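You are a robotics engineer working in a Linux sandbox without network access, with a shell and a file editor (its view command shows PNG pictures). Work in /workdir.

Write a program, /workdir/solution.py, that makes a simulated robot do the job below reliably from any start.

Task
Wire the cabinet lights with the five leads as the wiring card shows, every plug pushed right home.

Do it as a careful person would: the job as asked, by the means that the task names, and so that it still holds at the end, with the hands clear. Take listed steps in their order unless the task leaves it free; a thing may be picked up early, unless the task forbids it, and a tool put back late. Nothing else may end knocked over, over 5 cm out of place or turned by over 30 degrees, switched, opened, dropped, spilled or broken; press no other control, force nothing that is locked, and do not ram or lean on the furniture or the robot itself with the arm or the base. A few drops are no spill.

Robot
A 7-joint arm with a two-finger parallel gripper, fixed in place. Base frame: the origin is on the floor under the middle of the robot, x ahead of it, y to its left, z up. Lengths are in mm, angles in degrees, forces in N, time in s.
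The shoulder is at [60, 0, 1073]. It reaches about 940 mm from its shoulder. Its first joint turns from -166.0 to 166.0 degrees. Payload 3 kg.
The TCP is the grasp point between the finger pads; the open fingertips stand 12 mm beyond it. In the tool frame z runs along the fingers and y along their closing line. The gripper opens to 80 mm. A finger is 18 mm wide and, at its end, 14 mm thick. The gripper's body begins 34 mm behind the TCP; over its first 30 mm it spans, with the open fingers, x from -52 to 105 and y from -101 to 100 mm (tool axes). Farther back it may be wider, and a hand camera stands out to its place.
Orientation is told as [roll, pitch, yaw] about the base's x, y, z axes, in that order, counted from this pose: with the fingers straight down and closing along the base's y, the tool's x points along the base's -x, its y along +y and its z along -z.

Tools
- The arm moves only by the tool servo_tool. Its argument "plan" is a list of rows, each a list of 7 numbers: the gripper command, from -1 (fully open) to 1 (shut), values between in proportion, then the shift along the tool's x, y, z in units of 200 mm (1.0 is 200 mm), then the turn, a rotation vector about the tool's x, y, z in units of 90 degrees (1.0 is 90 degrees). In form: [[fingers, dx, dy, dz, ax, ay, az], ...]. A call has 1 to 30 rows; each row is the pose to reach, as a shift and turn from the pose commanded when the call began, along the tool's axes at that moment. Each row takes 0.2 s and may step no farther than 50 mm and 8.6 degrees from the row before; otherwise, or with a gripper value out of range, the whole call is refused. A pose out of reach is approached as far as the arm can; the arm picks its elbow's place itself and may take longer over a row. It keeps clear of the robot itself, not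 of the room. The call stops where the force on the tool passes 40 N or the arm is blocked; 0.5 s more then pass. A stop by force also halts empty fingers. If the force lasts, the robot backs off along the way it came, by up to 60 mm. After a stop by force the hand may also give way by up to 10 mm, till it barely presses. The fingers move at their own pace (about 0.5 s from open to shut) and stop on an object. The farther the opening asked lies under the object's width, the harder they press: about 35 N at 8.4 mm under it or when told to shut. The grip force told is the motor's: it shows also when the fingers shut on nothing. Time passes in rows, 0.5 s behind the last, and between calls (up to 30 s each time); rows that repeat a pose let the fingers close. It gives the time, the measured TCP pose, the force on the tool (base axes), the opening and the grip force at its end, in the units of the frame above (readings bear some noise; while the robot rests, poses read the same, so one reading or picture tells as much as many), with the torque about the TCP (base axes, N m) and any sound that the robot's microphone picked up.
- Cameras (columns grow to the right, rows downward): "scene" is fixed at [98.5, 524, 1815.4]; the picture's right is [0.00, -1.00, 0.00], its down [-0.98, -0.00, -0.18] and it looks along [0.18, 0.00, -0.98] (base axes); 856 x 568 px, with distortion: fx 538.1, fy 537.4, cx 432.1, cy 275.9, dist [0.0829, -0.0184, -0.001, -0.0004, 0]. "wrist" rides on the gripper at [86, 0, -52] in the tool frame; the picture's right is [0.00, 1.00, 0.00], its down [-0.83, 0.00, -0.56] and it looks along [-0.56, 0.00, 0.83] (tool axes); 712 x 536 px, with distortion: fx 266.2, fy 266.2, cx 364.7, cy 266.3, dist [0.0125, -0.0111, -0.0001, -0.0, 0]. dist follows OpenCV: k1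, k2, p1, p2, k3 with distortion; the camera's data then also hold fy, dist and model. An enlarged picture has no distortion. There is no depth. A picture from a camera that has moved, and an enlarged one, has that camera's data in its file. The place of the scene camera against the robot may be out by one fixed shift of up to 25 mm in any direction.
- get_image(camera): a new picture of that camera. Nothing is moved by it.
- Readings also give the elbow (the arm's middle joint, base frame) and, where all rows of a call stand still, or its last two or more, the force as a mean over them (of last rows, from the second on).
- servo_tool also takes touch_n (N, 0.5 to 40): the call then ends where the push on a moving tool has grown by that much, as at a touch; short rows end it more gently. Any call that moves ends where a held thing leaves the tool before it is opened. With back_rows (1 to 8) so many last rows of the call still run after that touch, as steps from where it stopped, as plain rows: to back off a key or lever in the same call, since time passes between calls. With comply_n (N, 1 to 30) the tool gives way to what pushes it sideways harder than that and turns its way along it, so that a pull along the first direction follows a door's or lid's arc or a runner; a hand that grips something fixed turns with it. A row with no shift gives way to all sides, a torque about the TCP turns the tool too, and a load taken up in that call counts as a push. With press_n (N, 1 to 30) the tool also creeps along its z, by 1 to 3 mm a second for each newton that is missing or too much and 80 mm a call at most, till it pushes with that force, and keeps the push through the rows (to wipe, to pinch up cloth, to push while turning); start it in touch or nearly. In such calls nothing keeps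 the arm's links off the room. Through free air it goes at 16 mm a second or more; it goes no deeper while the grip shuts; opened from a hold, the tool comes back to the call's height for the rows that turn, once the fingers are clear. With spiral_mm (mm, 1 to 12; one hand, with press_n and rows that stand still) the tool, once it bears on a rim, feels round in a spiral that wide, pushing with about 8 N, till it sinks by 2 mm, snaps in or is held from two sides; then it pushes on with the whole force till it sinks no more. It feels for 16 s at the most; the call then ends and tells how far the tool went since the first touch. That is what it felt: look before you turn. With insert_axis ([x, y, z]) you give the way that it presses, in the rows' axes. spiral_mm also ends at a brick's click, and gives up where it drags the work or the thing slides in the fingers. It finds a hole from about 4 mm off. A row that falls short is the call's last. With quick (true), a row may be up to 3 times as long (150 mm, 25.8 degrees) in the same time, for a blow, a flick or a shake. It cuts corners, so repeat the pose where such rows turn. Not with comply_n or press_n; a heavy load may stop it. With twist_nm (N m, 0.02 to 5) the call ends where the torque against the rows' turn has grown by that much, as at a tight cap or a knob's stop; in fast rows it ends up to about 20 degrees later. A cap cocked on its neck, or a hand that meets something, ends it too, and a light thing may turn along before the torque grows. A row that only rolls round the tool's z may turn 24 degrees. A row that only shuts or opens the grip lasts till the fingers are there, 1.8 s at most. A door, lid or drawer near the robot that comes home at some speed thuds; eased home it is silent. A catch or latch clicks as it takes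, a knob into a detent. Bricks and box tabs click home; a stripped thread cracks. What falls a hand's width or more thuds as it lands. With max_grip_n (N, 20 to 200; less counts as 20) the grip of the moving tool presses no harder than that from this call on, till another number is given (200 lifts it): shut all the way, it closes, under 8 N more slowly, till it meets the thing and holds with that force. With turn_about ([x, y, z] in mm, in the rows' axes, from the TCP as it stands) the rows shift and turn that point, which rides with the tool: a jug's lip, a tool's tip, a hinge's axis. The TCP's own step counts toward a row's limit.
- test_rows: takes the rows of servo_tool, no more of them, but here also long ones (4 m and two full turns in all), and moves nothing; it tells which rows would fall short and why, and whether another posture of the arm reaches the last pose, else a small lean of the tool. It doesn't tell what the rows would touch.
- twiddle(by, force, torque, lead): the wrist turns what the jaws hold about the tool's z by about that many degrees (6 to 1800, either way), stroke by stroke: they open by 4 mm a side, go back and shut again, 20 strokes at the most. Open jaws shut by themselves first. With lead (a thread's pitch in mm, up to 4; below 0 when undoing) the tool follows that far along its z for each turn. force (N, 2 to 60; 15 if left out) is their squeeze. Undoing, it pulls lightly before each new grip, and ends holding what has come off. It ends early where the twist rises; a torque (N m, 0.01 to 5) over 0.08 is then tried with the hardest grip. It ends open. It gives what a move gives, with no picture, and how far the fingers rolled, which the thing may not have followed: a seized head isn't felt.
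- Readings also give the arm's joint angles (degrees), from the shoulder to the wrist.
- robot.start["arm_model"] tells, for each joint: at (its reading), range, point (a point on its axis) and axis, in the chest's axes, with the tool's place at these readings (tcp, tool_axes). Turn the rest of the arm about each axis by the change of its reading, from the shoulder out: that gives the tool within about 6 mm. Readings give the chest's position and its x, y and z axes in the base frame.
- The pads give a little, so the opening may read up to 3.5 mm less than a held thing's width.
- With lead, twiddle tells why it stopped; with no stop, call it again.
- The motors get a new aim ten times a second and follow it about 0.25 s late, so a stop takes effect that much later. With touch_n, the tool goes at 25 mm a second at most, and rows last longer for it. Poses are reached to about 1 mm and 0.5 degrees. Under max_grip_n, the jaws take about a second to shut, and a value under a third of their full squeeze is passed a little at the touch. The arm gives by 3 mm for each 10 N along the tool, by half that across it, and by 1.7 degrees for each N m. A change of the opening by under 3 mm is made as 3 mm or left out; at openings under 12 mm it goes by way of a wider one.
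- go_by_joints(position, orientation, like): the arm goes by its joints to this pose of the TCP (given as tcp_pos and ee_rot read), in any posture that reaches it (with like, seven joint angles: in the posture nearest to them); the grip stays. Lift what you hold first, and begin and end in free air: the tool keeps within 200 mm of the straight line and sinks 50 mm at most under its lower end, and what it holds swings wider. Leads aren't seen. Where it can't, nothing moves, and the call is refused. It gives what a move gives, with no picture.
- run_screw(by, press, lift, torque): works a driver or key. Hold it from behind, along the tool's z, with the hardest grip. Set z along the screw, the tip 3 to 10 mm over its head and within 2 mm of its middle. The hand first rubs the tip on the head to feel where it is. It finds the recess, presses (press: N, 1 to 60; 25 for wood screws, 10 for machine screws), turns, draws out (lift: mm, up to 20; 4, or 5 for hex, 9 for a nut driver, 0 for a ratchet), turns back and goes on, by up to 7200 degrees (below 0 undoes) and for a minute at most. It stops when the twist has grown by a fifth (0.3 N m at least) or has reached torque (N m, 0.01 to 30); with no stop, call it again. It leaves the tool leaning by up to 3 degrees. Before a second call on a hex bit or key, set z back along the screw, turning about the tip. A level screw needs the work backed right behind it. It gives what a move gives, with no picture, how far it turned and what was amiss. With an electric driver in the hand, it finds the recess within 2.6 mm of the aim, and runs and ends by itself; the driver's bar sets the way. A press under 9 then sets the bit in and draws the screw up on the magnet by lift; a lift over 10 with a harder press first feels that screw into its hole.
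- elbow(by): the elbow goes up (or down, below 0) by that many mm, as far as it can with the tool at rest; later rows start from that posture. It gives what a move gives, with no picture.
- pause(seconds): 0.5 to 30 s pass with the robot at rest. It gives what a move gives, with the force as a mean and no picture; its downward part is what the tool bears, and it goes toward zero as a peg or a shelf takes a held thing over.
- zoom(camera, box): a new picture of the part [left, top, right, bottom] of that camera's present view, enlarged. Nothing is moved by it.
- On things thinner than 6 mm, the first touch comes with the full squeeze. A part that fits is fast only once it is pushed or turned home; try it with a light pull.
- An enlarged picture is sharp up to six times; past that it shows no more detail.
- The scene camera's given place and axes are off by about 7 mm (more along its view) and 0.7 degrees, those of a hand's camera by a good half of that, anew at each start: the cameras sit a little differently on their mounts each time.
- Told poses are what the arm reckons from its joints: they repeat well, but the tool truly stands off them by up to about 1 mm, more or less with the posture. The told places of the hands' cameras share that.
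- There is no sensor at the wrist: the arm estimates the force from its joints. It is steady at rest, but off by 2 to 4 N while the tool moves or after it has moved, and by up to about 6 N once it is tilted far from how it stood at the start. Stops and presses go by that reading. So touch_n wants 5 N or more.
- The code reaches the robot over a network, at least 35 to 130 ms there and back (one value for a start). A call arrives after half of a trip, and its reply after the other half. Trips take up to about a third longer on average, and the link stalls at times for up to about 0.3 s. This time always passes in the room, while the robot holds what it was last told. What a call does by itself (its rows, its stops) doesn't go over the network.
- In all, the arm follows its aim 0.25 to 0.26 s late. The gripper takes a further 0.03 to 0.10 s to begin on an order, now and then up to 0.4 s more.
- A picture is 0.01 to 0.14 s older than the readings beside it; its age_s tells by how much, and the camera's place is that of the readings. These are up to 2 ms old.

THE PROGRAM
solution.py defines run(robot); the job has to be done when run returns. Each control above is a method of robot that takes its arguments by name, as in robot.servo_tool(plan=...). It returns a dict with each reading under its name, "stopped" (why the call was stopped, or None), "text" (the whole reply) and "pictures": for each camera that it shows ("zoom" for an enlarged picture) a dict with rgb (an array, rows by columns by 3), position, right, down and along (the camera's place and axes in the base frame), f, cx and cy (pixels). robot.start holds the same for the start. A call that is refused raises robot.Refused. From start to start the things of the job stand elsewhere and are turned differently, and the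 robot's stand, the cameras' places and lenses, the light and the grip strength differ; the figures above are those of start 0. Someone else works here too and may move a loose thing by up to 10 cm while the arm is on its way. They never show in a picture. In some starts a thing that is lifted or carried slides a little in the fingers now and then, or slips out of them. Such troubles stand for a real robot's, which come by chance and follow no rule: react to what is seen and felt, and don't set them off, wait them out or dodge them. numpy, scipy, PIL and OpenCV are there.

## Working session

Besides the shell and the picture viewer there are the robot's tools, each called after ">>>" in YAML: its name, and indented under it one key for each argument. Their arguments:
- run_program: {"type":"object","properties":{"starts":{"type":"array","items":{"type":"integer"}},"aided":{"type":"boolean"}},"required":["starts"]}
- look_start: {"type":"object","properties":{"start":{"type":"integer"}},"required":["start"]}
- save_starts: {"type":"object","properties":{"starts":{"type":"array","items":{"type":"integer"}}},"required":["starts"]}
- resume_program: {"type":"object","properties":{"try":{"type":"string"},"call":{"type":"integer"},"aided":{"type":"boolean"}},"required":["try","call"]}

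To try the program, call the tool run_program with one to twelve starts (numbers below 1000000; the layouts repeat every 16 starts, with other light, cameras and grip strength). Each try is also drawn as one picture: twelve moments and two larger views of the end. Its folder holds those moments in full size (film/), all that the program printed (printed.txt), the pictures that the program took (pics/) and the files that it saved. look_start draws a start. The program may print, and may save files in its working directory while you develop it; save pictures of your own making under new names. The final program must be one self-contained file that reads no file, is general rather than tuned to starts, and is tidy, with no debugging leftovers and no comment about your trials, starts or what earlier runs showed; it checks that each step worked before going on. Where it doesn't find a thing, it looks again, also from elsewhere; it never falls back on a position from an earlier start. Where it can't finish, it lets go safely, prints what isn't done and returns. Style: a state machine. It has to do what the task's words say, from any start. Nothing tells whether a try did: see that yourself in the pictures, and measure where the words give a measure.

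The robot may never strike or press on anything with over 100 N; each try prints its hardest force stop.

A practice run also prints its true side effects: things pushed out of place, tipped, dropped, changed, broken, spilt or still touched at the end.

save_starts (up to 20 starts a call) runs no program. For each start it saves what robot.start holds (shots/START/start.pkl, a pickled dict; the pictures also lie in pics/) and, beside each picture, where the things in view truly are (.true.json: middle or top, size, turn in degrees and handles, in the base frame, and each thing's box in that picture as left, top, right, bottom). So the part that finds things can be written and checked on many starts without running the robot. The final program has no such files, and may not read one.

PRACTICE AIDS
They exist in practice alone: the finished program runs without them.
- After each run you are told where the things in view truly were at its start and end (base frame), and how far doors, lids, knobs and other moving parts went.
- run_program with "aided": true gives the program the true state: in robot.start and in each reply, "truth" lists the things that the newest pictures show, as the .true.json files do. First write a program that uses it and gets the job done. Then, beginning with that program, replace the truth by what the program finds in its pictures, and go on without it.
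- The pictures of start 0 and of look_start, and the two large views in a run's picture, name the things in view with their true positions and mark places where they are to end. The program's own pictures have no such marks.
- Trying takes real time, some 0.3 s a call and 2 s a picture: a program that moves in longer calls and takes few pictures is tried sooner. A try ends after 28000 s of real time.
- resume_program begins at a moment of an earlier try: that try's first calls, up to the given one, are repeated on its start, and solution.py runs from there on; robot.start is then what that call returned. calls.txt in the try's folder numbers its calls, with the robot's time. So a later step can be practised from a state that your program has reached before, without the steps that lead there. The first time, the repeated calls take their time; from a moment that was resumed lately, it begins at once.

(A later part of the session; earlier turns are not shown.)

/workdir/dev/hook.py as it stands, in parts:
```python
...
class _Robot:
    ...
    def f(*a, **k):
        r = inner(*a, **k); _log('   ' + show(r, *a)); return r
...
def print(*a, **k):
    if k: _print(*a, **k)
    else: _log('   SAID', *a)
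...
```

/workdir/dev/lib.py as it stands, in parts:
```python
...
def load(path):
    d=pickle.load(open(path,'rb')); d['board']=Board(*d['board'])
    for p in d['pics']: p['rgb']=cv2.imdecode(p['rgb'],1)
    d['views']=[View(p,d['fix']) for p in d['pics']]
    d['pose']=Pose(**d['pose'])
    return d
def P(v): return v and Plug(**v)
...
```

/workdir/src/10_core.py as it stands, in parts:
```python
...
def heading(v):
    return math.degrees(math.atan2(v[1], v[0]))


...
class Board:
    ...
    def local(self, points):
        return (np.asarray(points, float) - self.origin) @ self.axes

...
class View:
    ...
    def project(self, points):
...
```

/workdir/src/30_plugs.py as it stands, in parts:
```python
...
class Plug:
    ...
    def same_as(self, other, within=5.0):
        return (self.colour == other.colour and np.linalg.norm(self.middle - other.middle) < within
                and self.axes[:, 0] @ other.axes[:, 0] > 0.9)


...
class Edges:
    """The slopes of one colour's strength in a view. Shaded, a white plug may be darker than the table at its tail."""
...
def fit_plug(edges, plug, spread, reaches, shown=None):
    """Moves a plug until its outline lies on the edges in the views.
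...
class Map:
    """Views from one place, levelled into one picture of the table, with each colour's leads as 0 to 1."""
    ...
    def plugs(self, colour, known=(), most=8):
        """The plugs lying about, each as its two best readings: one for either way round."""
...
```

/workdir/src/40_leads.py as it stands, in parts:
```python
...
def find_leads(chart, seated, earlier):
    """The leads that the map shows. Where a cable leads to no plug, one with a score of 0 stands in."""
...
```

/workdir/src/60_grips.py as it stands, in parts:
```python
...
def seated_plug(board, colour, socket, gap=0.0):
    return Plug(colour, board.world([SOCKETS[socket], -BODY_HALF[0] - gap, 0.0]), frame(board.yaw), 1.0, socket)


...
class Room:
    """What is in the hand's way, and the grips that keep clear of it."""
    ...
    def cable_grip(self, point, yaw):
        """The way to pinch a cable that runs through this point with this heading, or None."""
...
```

```bash
cd /workdir && cat dev/t19.py dev/t15.py dev/surv.py dev/lib.py dev/hook.py dev/brief.sh build.sh; ls runs | tail -30; ls runs/019_start173567 | head -30
```

```text
from lib import *
from multiprocessing import Pool
cv2.setNumThreads(1)
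R5=(2.5,2,1.5,1,0.7)
def one(f):
    s=load(f); old=P(s['plug']); b=s['board']
    if len(s['views'])<2: return None
    x,y,_=b.local(old.middle)
    near=Map(s['views'][:1],b,(x-65,y-65),(x+65,y+65),0.5).plugs(old.colour,[seated_plug(b,c,k) for k,c in s['seated'].items()],3)
    found=[p for pair in near for p in pair if p.score>pair[0].score-0.15 and p.same_as(old,14.0)]
    if not found: return None
    E=[Edges(v,old.colour,old.middle) for v in s['views'][:2]]
    lying=fit_plug(E,found[0],(3,3,0.4,1,0.7,6),R5)
    fits={'old':fit_plug(E,old,(0.01,)*6,(0.7,)),'flat':lying,'flat+':fit_plug(E,lying,(3,3,4,15,10,6),(1,0.7)),'free':fit_plug(E,found[0],(3,3,4,15,10,6),R5)}
    return f[14:].replace('_approach.pkl',''),{k:(round(p.score,2),round(float(b.local(p.middle)[2])+26,1),round(p.dip),round(float(p.breadth),1)) for k,p in fits.items()}
if __name__=='__main__':
    R=[r for r in Pool(2).map(one,sorted(glob.glob('/workdir/runs/01[2389]_*/*_approach.pkl'))) if r]
    pickle.dump(R,open('/tmp/t19.pkl','wb'))
    print(len(R))
    for k in R[0][1]:
        a=np.array([r[1][k] for r in R]); print(k,'score pct',np.percentile(a[:,0],[0,2,10,50]),'z',np.percentile(a[:,1],[2,50,98]),'dip',np.percentile(a[:,2],[2,50,98]))
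    for n,r in R:
        if min(v[0] for v in r.values())<0.86 or abs(r['old'][2])>3 or abs(r['old'][1])>1.7: print(n,*[f'{k}{list(v)}' for k,v in r.items()])
"""planner preview on survey dumps: t15.py run:index ..."""
from lib import *
import multiprocessing as mp
def one(arg):
    r,i=arg.split(':'); f=sorted(glob.glob(f'/workdir/runs/{r}/*_survey.pkl'))[int(i)]
    s=load(f); b=s['board']; ch=Map(s['views'][:2],b,(-300,-310),(860,140),1.0)
    seated={k:seated_plug(b,c,k) for k,c in s['seated'].items()}
    leads=find_leads(ch,list(seated.values()),[]); room=Room(b,seated,leads)
    t=time.time(); pl=Planner(room,ch,lambda p:p.score>0); steps=list(pl.steps()); t1=time.time()-t
    im=draw(ch,leads); px=lambda q: np.round(ch.view.project(b.world(np.c_[np.reshape(q,(-1,2)),np.full(len(np.reshape(q,(-1,2))),TABLE_Z+2)]))).astype(np.int32)
    txt=f"{arg} t{t1:.1f} "+' | '.join(f"{st.lead.colour[0]}{b.local(st.plug.middle)[0]:.0f}>{st.socket} {st.cost:.1f}{'' if st.route is not None else ' NOGRIP'}" for st in steps)
    st=steps[0]
    cv2.polylines(im,[px(next(a for w,a in pl.arcs.items() if st.socket in w).cable)],False,(0,255,255),2)
    if st.route is not None:
        cv2.polylines(im,[px(st.route[:,:2])],False,(0,0,0),2)
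        if len(st.lead.loose)==2:
            routes,joints,_=pl.routes(st.lead,st.plug,st.socket); k=[np.array_equal(x,st.route) for x in routes].index(True)
            cv2.polylines(im,[px(joints[k,-1])],False,(0,255,0),2)
    for lead,above,worth in pl.hindrances(st):
        t=time.time(); tug=pl.tug(lead,above,[])
        txt+=f"\n     hindrance {lead.colour} {b.local(lead.cable)[:,0].mean():.0f} worth {worth:.1f} tug {tug and (np.round(tug.route).tolist(),round(tug.cost,1))} t{time.time()-t:.1f}"
        if tug:
            a,c=px(tug.route[:,:2]); cv2.arrowedLine(im,tuple(a),tuple(c),(0,0,255),2)
            k=int(np.linalg.norm(lead.cable-tug.point,axis=1).argmin())
            for plug,cable,way in zip(lead.plugs,(lead.cable[k::-1],lead.cable[k:]),(tug.yaw,tug.yaw+180)):
                if not plug.socket: cv2.polylines(im,[px(np.vstack([tug.route[1,:2],Chain(b,cable,way,plug).drag([tug.route],20)[0][0,-1]]))],False,(0,128,255),2)
    im=im[60:430,100:1130].copy(); cv2.putText(im,arg,(5,360),0,0.9,(0,255,255),2)
    return txt,im
with mp.Pool(2) as pool: R=pool.map(one,sys.argv[1:])
for t,_ in R: print(t)
cv2.imwrite('a.png',tile([i for _,i in R],3,0.62))
"""surv.py run_dir [i,j,..|all] [scale] [plain] : the surveys of a run as one sheet"""
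from lib import *
d=glob.glob('/workdir/runs/'+sys.argv[1])[0]
fs=sorted(glob.glob(d+'/*_survey.pkl'))
if len(sys.argv)>2 and sys.argv[2]!='all': fs=[fs[int(k)] for k in sys.argv[2].split(',')]
scale=float(sys.argv[3]) if len(sys.argv)>3 else 0.62
ims=[]
for f in fs:
    s=load(f); ch=Map(s['views'][:2],s['board'],(-250,-310),(800,80),1.0)
    im=draw(ch,leads_of(s)) if len(sys.argv)<5 else draw(ch,[])
    im=im[30:370].copy()
    cv2.putText(im,str(s['n']),(5,30),0,1,(0,255,255),2); ims.append(im)
cv2.imwrite('/workdir/dev/a.png',tile(ims,3 if scale<0.7 else 2 if scale<1 else 1,scale))
import sys, json, glob, pickle, os, time
exec(''.join(open(f).read() for f in sorted(glob.glob('/workdir/src/[1-8]*.py'))))
def loadpic(path):
    path=path.replace('.png','').replace('.json','')
    d=json.load(open(path+'.json')); d['rgb']=cv2.imread(path+'.png')[...,::-1].copy()
    return d
def draw(chart,leads,strays=(),base=None):
    im=np.clip(chart.view.rgb if base is None else base,0,255).astype(np.uint8)[...,::-1].copy()
    cols=[(0,255,0),(0,200,255),(255,0,255),(255,255,0),(0,0,255),(255,128,0)]
    for k,l in enumerate(leads):
        c=cols[k%6]
        if l.cable is not None: cv2.polylines(im,[np.round(chart.view.project(l.cable)).astype(np.int32)],False,c,1)
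        for p in l.plugs:
            a,b=np.round(chart.view.project(p.point([[0,0,0],[30,0,0]]))).astype(int)
            cv2.arrowedLine(im,tuple(a),tuple(b),c,1,tipLength=0.25)
        if l.cable is not None: cv2.putText(im,'%d/%d'%(l.cost,3*len(l.cable)),tuple(np.round(chart.view.project(l.cable[len(l.cable)//2])).astype(int)),0,0.4,c,1)
    for p in strays:
        a,b=np.round(chart.view.project(p.point([[0,0,0],[30,0,0]]))).astype(int)
        cv2.arrowedLine(im,tuple(a),tuple(b),(0,0,0),2,tipLength=0.25)
    return im
def overlay(view,plug,pin=True):
    im=view.rgb[...,::-1].astype(np.uint8).copy()
    pts,_=outline(view,plug)
    for q in view.project(plug.point(pts)): cv2.circle(im,(int(round(q[0]*16)),int(round(q[1]*16))),20,(0,255,0),-1,shift=4)
    h=cv2.convexHull(np.round(view.project(plug.point(PIN))).astype(np.int32)); cv2.polylines(im,[h],True,(0,255,255),1)
    return im
def tile(ims,cols,scale=1.0):
    h=max(i.shape[0] for i in ims); w=max(i.shape[1] for i in ims); rows=(len(ims)+cols-1)//cols
    S=np.zeros((rows*h,cols*w,3),np.uint8)
    for k,i in enumerate(ims): S[k//cols*h:k//cols*h+i.shape[0],k%cols*w:k%cols*w+i.shape[1]]=i
    return cv2.resize(S,None,fx=scale,fy=scale,interpolation=cv2.INTER_AREA)
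def load(path):
    d=pickle.load(open(path,'rb')); d['board']=Board(*d['board'])
    for p in d['pics']: p['rgb']=cv2.imdecode(p['rgb'],1)
    d['views']=[View(p,d['fix']) for p in d['pics']]
    d['pose']=Pose(**d['pose'])
    return d
def P(v): return v and Plug(**v)
def leads_of(s): return [Lead([P(p) for p in pl],c,k) for pl,c,k in s['leads']]


# ======== development log (not part of the final program)
import pickle, time, traceback
_LOG = open('log.txt', 'w', buffering=1)
def _log(*a): print(*a, file=_LOG)
def _r(v, n=1): return None if v is None else np.round(np.asarray(v, float), n).tolist()
def _pl(job, p): return f"{p.colour[0]}{_r(job.board.local(p.middle))} h{wrap(p.yaw - job.board.yaw + 90):.0f} d{p.dip:.0f} s{p.score:.2f}" + (f" [{p.socket}]" if p.socket else '')
def _hd(p): return f"{_r(p.middle)} tip{_r(p.point(PIN_TIP))} rot{_r(turn_between(FINGERS_DOWN, p.axes), 0)} s{p.score:.2f}"
class _Robot:
    def __init__(self, robot):
        self._r, self.start, self.Refused, self.n, self.clock, self.looks = robot, robot.start, robot.Refused, 0, 0, []
    def __getattr__(self, name):
        def call(**kw):
            self.n += 1
            r = getattr(self._r, name)(**kw)
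            self.clock = r.get('clock', self.clock)
            if name == 'go_by_joints': _log('   UNTWIST', r['joint angles'], r['tcp_pos'], kw)
            if r.get('stopped') or r.get('heard') or 'spiral_mm' in kw:
                _log(f"      #{self.n} stopped={str(r.get('stopped')).replace('the force on the tool changed by as much as was asked', 'touch').split('; the commanded')[0][:200]} heard={r.get('heard')} F={r.get('wrist_force')} w={r.get('gripper_width')}")
            return r
        return call
def _spy(name, show):
    inner = globals()[name]
    def f(*a, **k):
        r = inner(*a, **k); _log('   ' + show(r, *a)); return r
    globals()[name] = f
_spy('fit_held', lambda r, v, held, pose: f'held {_hd(held)} seen {_hd(r)}' + ' SLID' * bool(abs((r.point(PIN_TIP) - held.point(PIN_TIP))[2]) > 1.6 or abs((r.point(PIN_TIP) - held.point(PIN_TIP))[0]) > 2.2 or r.score < 0.7))
_spy('seat_gap', lambda r, v, b, p: f'gap {p.socket} {_r(r)}')
_spy('spot_cable', lambda r, v, c, p, yaw: f'cable {r and (_r(r[0] - p), r[1] - yaw)}')
_spy('spot_board', lambda r, *a: f'rough {r[0] and (_r(r[0].origin, 0), r[0].yaw)} {r[1]:.2f}')
_spy('adjust', lambda r, *a: f'board {_r(r[0].origin)} {r[0].yaw:.1f} fix {_r(r[1])} miss {r[2]:.2f}')
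_look = Arm.look
def _look2(self, points):
    v = _look(self, points); self.robot.looks.append(v.picture); return v
Arm.look = _look2
def _wrap(name):
    inner = getattr(Job, name)
    def state(self):
        t, rb = time.process_time(), self.robot
        rb.looks = []
        _log(f"#{rb.n} t={rb.clock:.0f} {name}" if name not in ('survey', 'pick', 'enter') else f"#{rb.n} t={rb.clock:.0f} {_r(self.arm.reply['joint angles'], 0)} {name}")
        nxt = None
        try:
            nxt = inner(self)
            return nxt
        except Exception as e:
            _log('   TROUBLE', name, repr(e)[:260])
            if not isinstance(e, Trouble): _log(traceback.format_exc())
            raise
        finally:
            try: _after(self, name, getattr(nxt, '__name__', None))
            except Exception: _log(traceback.format_exc())
            if time.process_time() - t > 8: _log(f'   cpu {time.process_time() - t:.1f}')
    state.__name__ = name
    setattr(Job, name, state)
def _dump(job, name, **more):
    d = dict(name=name, n=job.robot.n, board=(job.board.origin, job.board.yaw), fix=job.arm.fix, seated={k: p.colour for k, p in job.seated.items()},
             pics=[{k: (cv2.imencode('.jpg', v, [1, 97])[1] if k == 'rgb' else v) for k, v in p.items()} for p in job.robot.looks],
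             pose=vars(job.arm.measured()), socket=job.socket, **more)
    pickle.dump(d, open(f'{job.robot.n:04d}_{name}.pkl', 'wb'))
def _after(job, name, nxt):
    V = lambda p: p and dict(vars(p))
    if name == 'survey' and job.robot.looks:
        if len(job.robot.looks) > 2: _log('   RELOOK', len(job.robot.looks) // 2)
        for l in job.leads:
            if l.loose or l.cost > 25: _log(f'   lead c{l.cost:.0f} L{3 * len(l.cable)}', ' | '.join(_pl(job, p) for p in l.plugs))
        _dump(job, name, leads=[([V(p) for p in l.plugs], l.cable, l.cost) for l in job.leads])
    if name == 'choose' and nxt == 'approach': _log('   step', _pl(job, job.plug), '->', job.socket, _r(job.plan.route[2:-1]), f'c{job.plan.cost:.1f}')
    if name == 'choose' and nxt == 'tug': _log('   TUG', job.plan.lead.colour, _r(job.plan.route, 0), f'c{job.plan.cost:.1f}')
    if name == 'choose' and nxt in ('press_again', 'unplug'): _log('   REPAIR', nxt, job.socket)
    if name == 'approach':
        _log('   plug', _pl(job, job.plug))
        _dump(job, name, plug=V(job.plug), route=job.plan.route)
    if name == 'pick':
        _log('   width', job.arm.width, 'yaw', round(job.arm.aim.yaw), 'lean', _r(job.arm.aim.lean, 0)); _dump(job, name)
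    if name == 'align':
        _log('   width', job.arm.width, 'F', _r(np.array(job.arm.reply['wrist_force']) @ job.board.axes), 'roll', job.roll, 'hole', _r((job.hole - job.board.socket(job.socket)) @ job.board.axes))
        _dump(job, name, held=V(job.held))
    if name in ('enter', 'push') and job.held: _log('   depth', _r(job.depth()), job.clicked, 'F', _r(np.array(job.arm.reply['wrist_force']) @ job.board.axes), 'MISSED' * (nxt == 'back_out'), 'NOCLICK' * (name == 'push' and not job.clicked))
    if name in ('release', 'inspect', 'tug'): _dump(job, name)
for _n in 'find_board find_sockets survey inspect choose approach pick carry align enter push release back_out press_again unplug tug recover finish'.split(): _wrap(_n)
_print = print
def print(*a, **k):
    if k: _print(*a, **k)
    else: _log('   SAID', *a)
def run(robot):
    t = time.time()
    job = Job(_Robot(robot))
    job.run()
    _print('seated', len(job.seated), 'surveys', job.tries['survey'], 'recover', job.tries['recover'], 'real', round(time.time() - t))
#!/bin/sh
for d in /workdir/runs/$1; do echo "== $(basename $d)"; grep -n "TROUBLE\|UNTWIST\|SLID\|left the\|TUG\|REPAIR\|MISSED\|NOCLICK\|RELOOK\|not done\|cpu\|Traceback\|Error\|thud\|gap .* None\|gap .* inf" $d/log.txt | sed 's/the force on the tool changed by as much as was asked.*/touch/; s/  */ /g' | cut -c1-${2:-190} | head -${3:-25}; done
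#!/bin/sh
cd /workdir && cat src/[1-8]*.py > solution.py && if [ "$1" != final ]; then cat dev/hook.py >> solution.py; fi && python -c "import ast;ast.parse(open('solution.py').read())"
012_start9
013_start10014
013_start1008
013_start2002
013_start3011
013_start4004
013_start5013
013_start6006
013_start7015
013_start8008
013_start9005
017_start2002
018_start200
018_start2002
018_start201
018_start202
018_start203
018_start7015
019_start106166
019_start117399
019_start128632
019_start139865
019_start151098
019_start162333
019_start173567
019_start50001
019_start61234
019_start72467
019_start83700
019_start94933
0022_survey.pkl
0027_approach.pkl
0030_pick.pkl
0032_align.pkl
0039_release.pkl
0044_survey.pkl
0049_approach.pkl
0052_pick.pkl
0054_align.pkl
0061_release.pkl
0065_survey.pkl
0070_approach.pkl
0073_pick.pkl
0075_align.pkl
0082_release.pkl
0086_survey.pkl
0091_approach.pkl
0094_pick.pkl
0096_align.pkl
0101_align.pkl
0108_release.pkl
0112_survey.pkl
0121_tug.pkl
0125_survey.pkl
0130_approach.pkl
0133_pick.pkl
0135_align.pkl
0140_align.pkl
0147_align.pkl
0153_align.pkl
```

```bash
cd /workdir && cp -r src dev/old/src_019 && cd dev && python surv.py 019_start173567 0,1,2,3,4,5,6,7,8,9,10,11,12,13,18 0.62 && grep -n "step\|TUG\|TROUBLE\|SAID" ../runs/019_start173567/log.txt | cut -c1-160
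```

```text
13:   step w[550.3, -171.0, -26.0] h11 d0 s0.88 -> splitter C [[447.0, -115.0, 0.5]] c24.8
37:   step w[500.8, -163.1, -26.0] h19 d0 s0.89 -> light C [] c0.0
59:   step w[261.3, -55.3, -26.0] h7 d0 s0.82 -> splitter A [] c16.7
81:   step w[268.3, -112.6, -26.0] h11 d0 s0.84 -> light A [] c0.0
109:   TUG blue [[146.0, -130.0, 0.0], [56.0, -130.0, 0.0]] c3.5
117:   step w[409.7, -176.0, -26.0] h0 d0 s0.92 -> splitter B [[409.0, -190.0, 1.0]] c13.4
154:   TROUBLE back_out Trouble('the pin does not go in')
155:   SAID back_out: the pin does not go in
164:   TUG white [[267.0, -164.0, 0.0], [207.0, -194.0, 50.0]] c5.9
172:   step b[91.1, -113.7, -26.0] h-112 d0 s0.93 -> splitter IN [[123.0, -190.0, 0.0]] c11.3
193:   step r[-51.3, -153.2, -26.0] h19 d0 s0.89 -> driver OUT [[-70.0, -190.0, 1.0]] c4.9
214:   step r[90.1, -106.7, -26.0] h23 d0 s0.87 -> dimmer IN [] c0.0
234:   TUG white [[227.0, -183.0, 0.0], [167.0, -153.0, 0.0]] c2.0
241:   TUG white [[172.0, -158.0, 0.0], [142.0, -188.0, 0.0]] c2.0
248:   step w[382.0, -198.8, -26.0] h15 d0 s0.89 -> light B [[395.0, -190.0, 1.0]] c2.6
269:   TUG white [[298.0, -176.0, 0.0], [268.0, -176.0, 0.0]] c1.9
276:   TUG white [[384.0, -176.0, 0.0], [354.0, -146.0, 0.0]] c2.6
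283:   step w[211.8, -121.6, -26.0] h165 d-0 s0.90 -> splitter B [] c0.0
310:   SAID not done: dimmer OUT has no plug
```

View /workdir/dev/a.png

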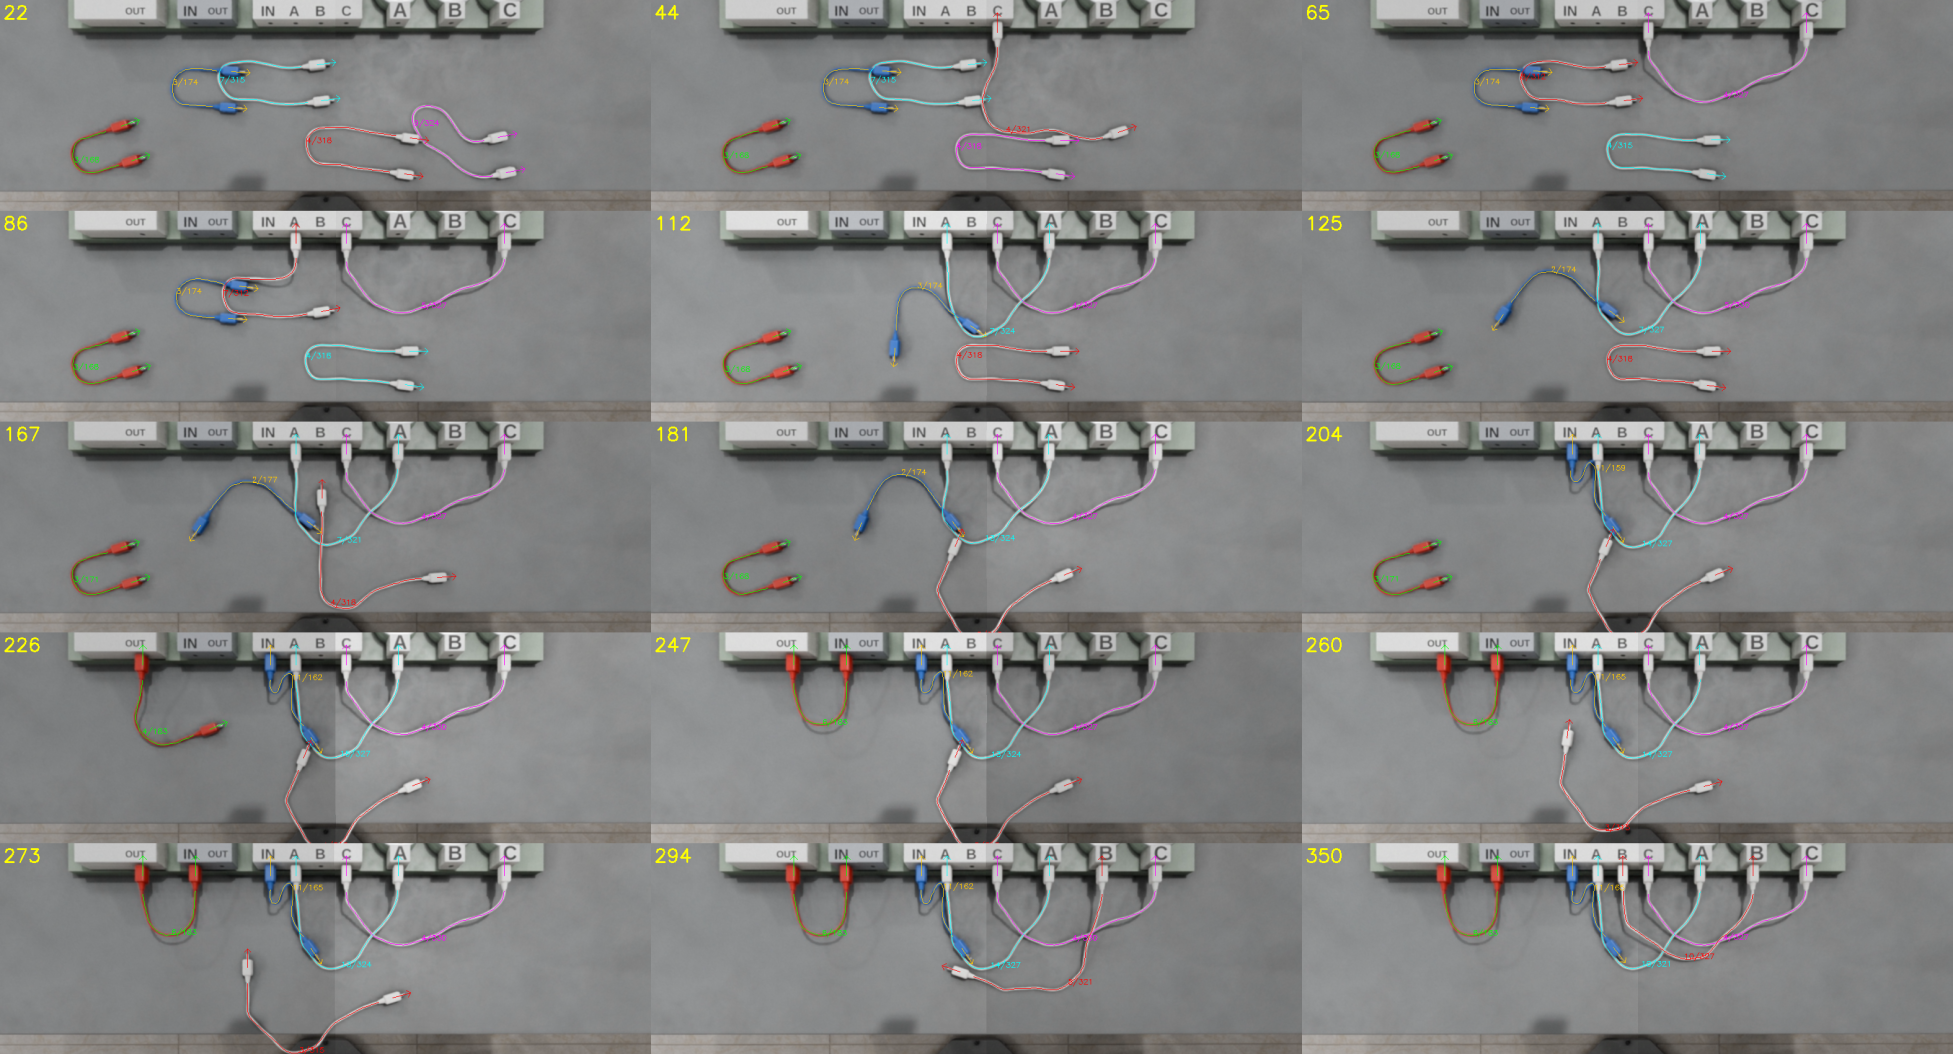

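```bash
cd /workdir/dev && python t15.py 019_start173567:0 019_start173567:2 019_start173567:4 019_start173567:5 019_start173567:6 019_start173567:7 019_start173567:8 019_start61234:0 019_start61234:2; sed -n 100,116p ../runs/019_start173567/log.txt | cut -c1-200
```

```text
019_start173567:0 t1.9 w550>splitter C 25.7 | w261>splitter A 25.8 | w410>splitter C 26.0 | b125>dimmer OUT 35.2 | r-51>dimmer IN 35.9
019_start173567:2 t1.0 w261>splitter A 16.8 | w409>splitter B 24.6 | b125>dimmer OUT 26.2 | r-51>dimmer IN 27.3
019_start173567:4 t0.4 b265>splitter IN 8.4 | r-50>driver OUT 8.6 | w409>splitter B 13.0
     hindrance blue 184 worth 15.0 tug ([[146.0, -130.0, 0.0], [56.0, -130.0, 0.0]], np.float64(3.6)) t0.1
019_start173567:5 t0.8 b245>splitter IN 12.5 NOGRIP | w410>splitter B 13.1 | r-51>dimmer IN 22.8
     hindrance blue 154 worth inf tug None t0.0
019_start173567:6 t0.9 b245>splitter IN 11.5 NOGRIP | w269>splitter B 12.2 | r-51>dimmer IN 21.8
     hindrance blue 152 worth inf tug None t0.0
019_start173567:7 t1.1 b91>splitter IN 11.6 | w241>splitter B 12.3 | r-51>dimmer IN 15.9
     hindrance blue 155 worth 15.0 tug None t0.0
019_start173567:8 t0.6 b251>dimmer OUT 99.0 NOGRIP | r-51>driver OUT 4.7 | w241>splitter B 4.7
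     hindrance blue 216 worth inf tug None t0.0
019_start61234:0 t1.9 w411>splitter A 28.0 | w616>splitter C 33.3 | b9>splitter IN 42.7 | w186>light A 43.1 | r-134>dimmer IN 51.9
019_start61234:2 t0.9 w615>splitter C 27.3 | w171>splitter B 36.7 | b9>splitter IN 41.8 | r-134>dimmer IN 50.9
      #104 stopped=None heard=snap F=[-23.5, -19.5, 9.4] w=13.2
   depth 10.1 True F [-1.6, 1.6, -0.3]  
#105 t=197 release
   gap light A 0.7
#108 t=201 [-0.0, 37.0, 36.0, 116.0, -34.0, 40.0, 12.0] survey
   lead c4 L168 r[-50.4, -153.2, -26.0] h19 d0 s0.89 | r[-33.6, -208.6, -26.0] h19 d0 s0.89
   lead c3 L174 b[144.6, -171.0, -26.0] h-94 d0 s0.93 | b[265.3, -135.4, -26.0] h-34 d0 s0.81
   lead c4 L318 w[401.8, -229.4, -26.0] h-7 d0 s0.90 | w[408.8, -176.0, -26.0] h0 d0 s0.89
#112 t=205 choose
   TUG blue [[146.0, -130.0, 0.0], [56.0, -130.0, 0.0]] c3.5
#112 t=205 tug
   cable ([0.4, -0.3, 0.0], 6.0)
#121 t=225 [30.0, 33.0, 38.0, 131.0, -44.0, 29.0, 56.0] survey
   lead c4 L168 r[-33.6, -209.6, -26.0] h19 d0 s0.87 | r[-49.4, -153.2, -26.0] h19 d0 s0.87
   lead c2 L174 b[245.5, -110.7, -26.0] h-38 d0 s0.80 | b[76.3, -117.6, -26.0] h-124 d0 s0.91
   lead c5 L318 w[409.7, -176.0, -26.0] h0 d0 s0.92 | w[401.8, -230.4, -26.0] h-7 d0 s0.89
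#125 t=229 choose
```

View /workdir/dev/a.png

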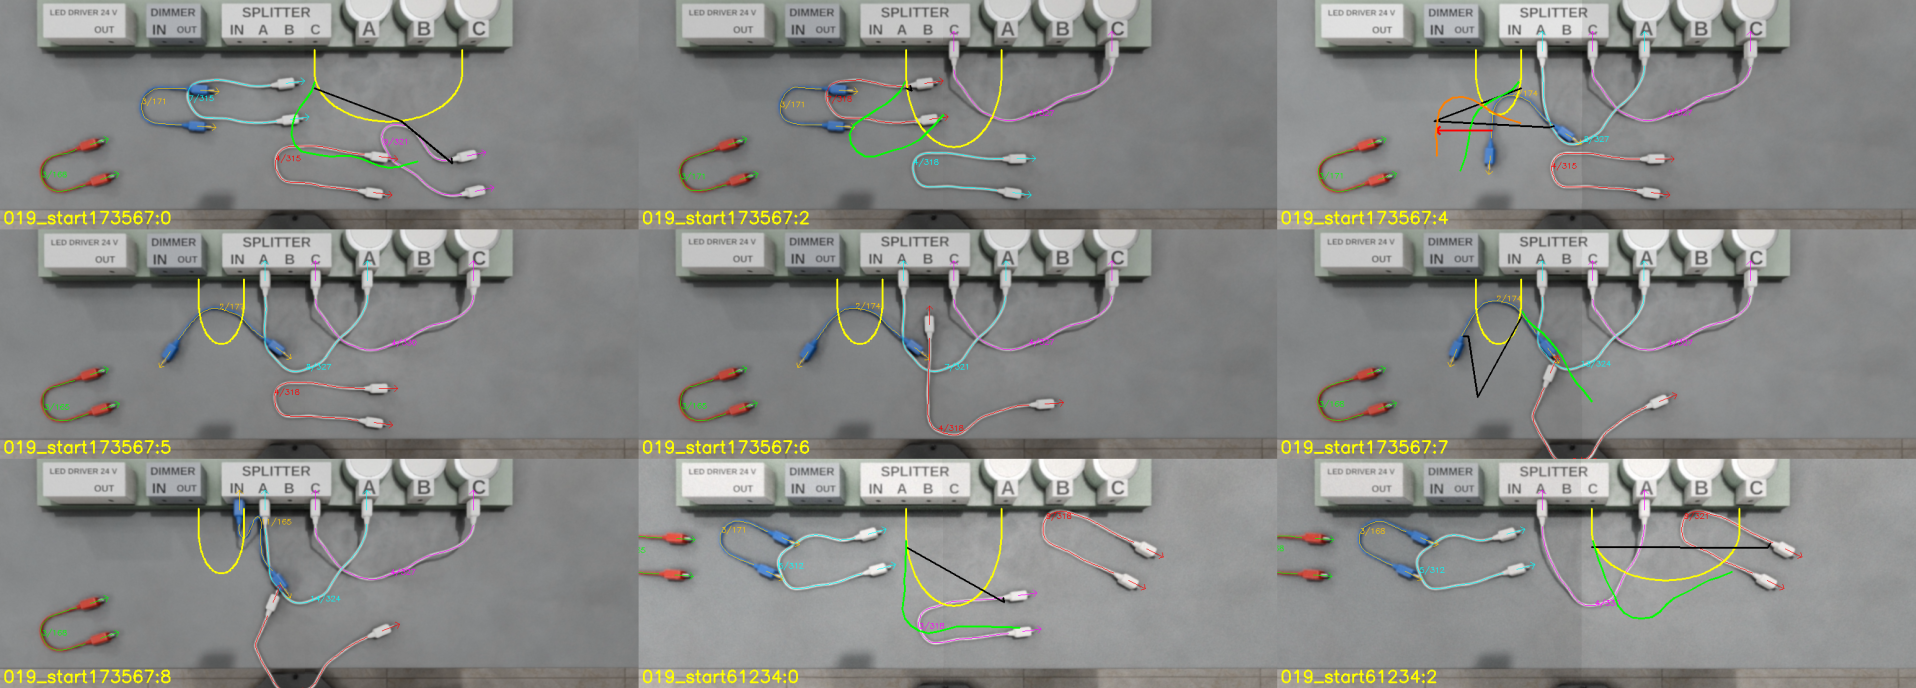

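```bash
cd /workdir/dev && cat > t20.py <<'EOF'
from lib import *
for arg in sys.argv[1:]:
    r,i=arg.split(':'); f=sorted(glob.glob(f'/workdir/runs/{r}/*_survey.pkl'))[int(i)]
    s=load(f); b=s['board']; ch=Map(s['views'][:2],b,(-300,-310),(860,140),1.0)
    seated={k:seated_plug(b,c,k) for k,c in s['seated'].items()}
    leads=find_leads(ch,list(seated.values()),[]); room=Room(b,seated,leads)
    lead=[l for l in leads if l.colour=='blue'][0]
    cable, pixels = lead.cable, ch.view.project(lead.cable)
    shown = ndimage.map_coordinates(ndimage.maximum_filter(ch.leads[lead.colour], 3), pixels.T[::-1], order=1)
    print(arg)
    for k in range(4,len(cable)-4,4):
        yaw=heading(cable[k-2]-cable[k+2]); g=room.cable_grip(cable[k],yaw)
        print(k,np.round(b.local(cable[k])),round(float(shown[k-3:k+4].mean()),2),g and round(g.cost,1))
cv2.imwrite('a.png',np.vstack([np.clip(ch.view.rgb[140:340,330:630,::-1],0,255),np.repeat(255*ch.leads['blue'][140:340,330:630,None],3,2)]).astype(np.uint8).repeat(2,0).repeat(2,1))
EOF
python t20.py 019_start173567:4 019_start173567:5
```

```text
019_start173567:4
4 [ 146. -130.  -31.] 1.0 0.6
8 [ 146. -118.  -31.] 1.0 0.6
12 [ 147. -106.  -31.] 1.0 0.6
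16 [150. -94. -31.] 1.0 0.6
20 [156. -84. -31.] 1.0 None
24 [165. -76. -31.] 1.0 None
28 [176. -74. -31.] 1.0 None
32 [188. -75. -31.] 1.0 None
36 [199. -80. -31.] 1.0 None
40 [209. -87. -31.] 1.0 None
44 [217. -96. -31.] 1.0 None
48 [ 225. -105.  -31.] 1.0 None
52 [ 233. -113.  -31.] 1.0 None
019_start173567:5
4 [214. -87. -31.] 1.0 None
8 [205. -80. -31.] 1.0 None
12 [197. -71. -31.] 1.0 None
16 [189. -62. -31.] 1.0 None
20 [179. -56. -31.] 1.0 None
24 [167. -52. -31.] 1.0 None
28 [156. -48. -31.] 1.0 None
32 [144. -47. -31.] 1.0 None
36 [133. -50. -31.] 1.0 None
40 [122. -56. -31.] 1.0 None
44 [114. -64. -31.] 1.0 None
48 [106. -73. -31.] 1.0 None
52 [ 98. -83. -31.] 1.0 None
```

View /workdir/dev/a.png

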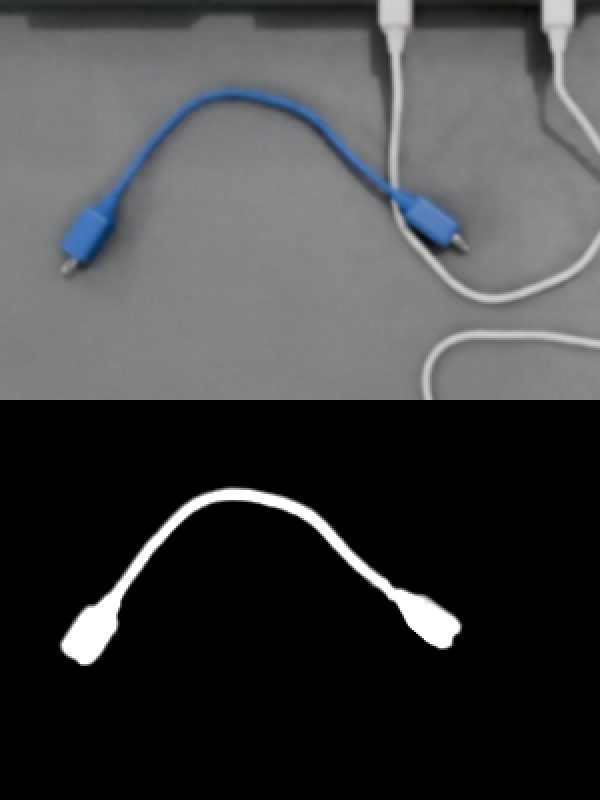

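```bash
cd /workdir/dev && cat > t21.py <<'EOF'
from lib import *
from multiprocessing import Pool
cv2.setNumThreads(1)
R5=(2.5,2,1.5,1,0.7); FLAT=(3,3,0.05,0.5,0.3,6)
def one(f):
    s=load(f); old=P(s['plug']); b=s['board']
    if len(s['views'])<2: return None
    x,y,_=b.local(old.middle)
    near=Map(s['views'][:1],b,(x-65,y-65),(x+65,y+65),0.5).plugs(old.colour,[seated_plug(b,c,k) for k,c in s['seated'].items()],3)
    found=[p for pair in near for p in pair if p.score>pair[0].score-0.15 and p.same_as(old,14.0)]
    if not found: return None
    E=[Edges(v,old.colour,old.middle) for v in s['views'][:2]]
    f1=fit_plug(E[:1],found[0],FLAT,R5); f2=fit_plug(E[1:],f1,FLAT,R5)
    d=(f2.middle-f1.middle)@f2.axes
    g1=fit_plug(E[:1],found[0],(2,2,2,8,6,6),R5); g2=fit_plug(E,g1,(3,3,4,15,10,6),R5)
    g2s=fit_plug(E[1:],g2,(1,1,1,3,3,3),(0.7,)).score
    return f[14:].replace('_approach.pkl',''),[f1.score,f2.score,d[0],d[1],g2.score,g2s,float(b.local(g2.middle)[2])+26,g2.dip,float(g2.breadth),s['pics'][0].get('age_s',0),s['pics'][1].get('age_s',0)]
if __name__=='__main__':
    R=[r for r in Pool(2).map(one,sorted(glob.glob('/workdir/runs/01[2389]_*/*_approach.pkl'))) if r]
    pickle.dump(R,open('/tmp/t21.pkl','wb'))
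    a=np.array([r[1] for r in R]); np.set_printoptions(precision=2,suppress=True,linewidth=200)
    print(len(R),'f1 f2 along side g2 g2s z dip breadth'); print(np.percentile(a,[0,2,10,50,90,98,100],axis=0))
    for n,r in R:
        if r[1]<0.88 or abs(r[2])>0.8 or abs(r[3])>0.45 or abs(r[6])>1.7 or abs(r[7])>3: print(n,np.array(r))
EOF
time python t21.py
```

```text
341 f1 f2 along side g2 g2s z dip breadth
[[ 0.4   0.36 -0.99 -0.6   0.76  0.82 -3.41 -6.84 14.    0.01  0.01]
 [ 0.84  0.88 -0.66 -0.38  0.92  0.91 -2.06 -3.14 14.    0.01  0.01]
 [ 0.97  0.97 -0.48 -0.21  0.97  0.98 -1.5  -1.96 14.01  0.02  0.02]
 [ 1.    1.   -0.17 -0.01  1.    1.   -0.27 -0.1  14.04  0.04  0.04]
 [ 1.    1.    0.18  0.21  1.    1.    0.67  1.18 14.18  0.1   0.1 ]
 [ 1.    1.    0.59  0.37  1.    1.    1.73  4.42 14.43  0.12  0.12]
 [ 1.    1.    2.19  0.64  1.    1.    6.01  8.94 17.39  0.13  0.14]]
012_start1/0096 [ 1.    1.   -0.24  0.46  0.99  1.    0.6   1.36 14.3   0.03  0.04]
012_start1/0189 [ 1.    1.   -0.48 -0.39  1.    1.   -2.14 -3.22 14.15  0.03  0.03]
012_start10/0095 [ 0.88  0.87  0.01 -0.03  0.88  0.88  0.67  1.13 14.04  0.04  0.06]
012_start12/0103 [ 1.    0.98  0.69 -0.29  1.    1.    1.9   5.78 14.02  0.1   0.11]
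012_start15/0205 [ 1.    1.   -0.35  0.29  1.    1.   -1.86 -2.76 14.01  0.03  0.04]
012_start9/0119 [ 1.    1.   -0.88  0.13  0.94  1.    0.65 -3.23 14.01  0.11  0.13]
012_start9/0185 [ 1.    1.   -0.44 -0.1   1.    1.   -2.03 -3.13 14.04  0.12  0.12]
013_start10014/0182 [ 0.84  1.   -0.5  -0.56  1.    1.   -3.41 -6.84 14.49  0.02  0.03]
013_start10014/0203 [ 0.83  1.   -0.39 -0.27  1.    1.   -2.1  -2.27 14.45  0.02  0.03]
013_start1008/0226 [ 1.    1.   -0.45 -0.17  1.    1.   -1.78 -2.86 14.    0.02  0.03]
013_start3011/0113 [ 1.    1.   -0.97  0.2   0.99  1.   -0.77  0.59 14.15  0.03  0.05]
013_start4004/0135 [ 1.    1.   -0.59  0.11  1.    1.   -1.95 -1.96 14.04  0.01  0.03]
013_start6006/0159 [ 1.    1.    0.11 -0.5   0.99  1.    0.9   3.42 14.13  0.04  0.03]
018_start200/0065 [ 1.    1.   -0.54  0.46  0.98  1.   -1.12 -1.38 14.06  0.03  0.03]
018_start200/0086 [ 1.    1.    0.29  0.39  0.97  1.   -1.57 -3.29 14.09  0.03  0.04]
018_start200/0124 [ 1.    1.   -0.93  0.12  1.    1.   -2.78 -3.3  14.16  0.04  0.03]
018_start2002/0203 [ 0.92  1.   -0.29 -0.32  0.91  1.   -1.75 -1.9  14.1   0.02  0.01]
018_start202/0108 [ 0.87  0.88  0.67 -0.42  0.87  0.87  1.68  2.23 14.39  0.03  0.05]
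018_start202/0146 [ 0.4   0.36  2.19 -0.27  0.95  0.96  4.26  8.94 17.39  0.04  0.03]
018_start202/0253 [ 0.44  0.43  1.82 -0.31  0.99  0.99  4.22  6.4  17.38  0.03  0.03]
018_start202/0267 [ 0.47  0.43  1.22 -0.6   0.87  0.82  6.01  7.36 17.12  0.02  0.02]
018_start202/0323 [ 0.66  0.67  0.7  -0.02  0.99  1.    2.34  7.37 15.25  0.04  0.02]
018_start202/0384 [ 0.99  0.97  0.09  0.2   1.    1.   -0.05  3.04 14.04  0.03  0.04]
018_start202/0448 [ 0.97  0.88  0.    0.29  1.    1.    0.16  5.3  14.09  0.04  0.03]
018_start203/0175 [ 1.    1.   -0.51  0.24  1.    1.   -1.91 -2.63 14.02  0.05  0.05]
018_start203/0217 [ 1.    1.   -0.52  0.01  1.    1.   -1.9  -2.76 14.06  0.03  0.05]
019_start106166/0187 [ 1.    1.   -0.16 -0.11  1.    1.   -1.77 -1.41 14.05  0.04  0.05]
019_start139865/0230 [ 1.    1.   -0.42 -0.53  1.    1.   -2.5  -4.5  14.24  0.02  0.03]
019_start151098/0106 [ 0.86  0.85 -0.25 -0.04  0.86  0.86 -0.53 -0.39 14.02  0.05  0.04]
019_start173567/0130 [ 1.    1.   -0.46  0.64  0.76  1.    3.45  8.74 14.21  0.11  0.11]
019_start173567/0209 [ 1.    1.   -0.99  0.17  1.    1.   -2.88 -4.05 14.07  0.12  0.09]
019_start50001/0189 [ 1.    1.   -0.66 -0.08  1.    1.   -1.78 -2.53 14.04  0.03  0.03]
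019_start50001/0232 [ 0.8   0.74  0.35  0.16  1.    1.    1.89  0.41 15.59  0.05  0.04]
019_start61234/0142 [ 1.    1.    0.17 -0.01  1.    1.    1.38  3.51 14.02  0.04  0.02]
019_start61234/0209 [ 1.    1.   -0.47  0.37  0.96  1.    0.47  4.2  14.25  0.04  0.03]
019_start72467/0168 [ 0.92  1.   -0.45 -0.21  1.    1.   -2.24 -2.37 14.43  0.04  0.04]
019_start83700/0154 [ 1.    1.   -0.45 -0.14  1.    1.   -2.05 -2.37 14.05  0.02  0.02]
real	1m54.219s
user	3m43.173s
sys	0m2.048s
```

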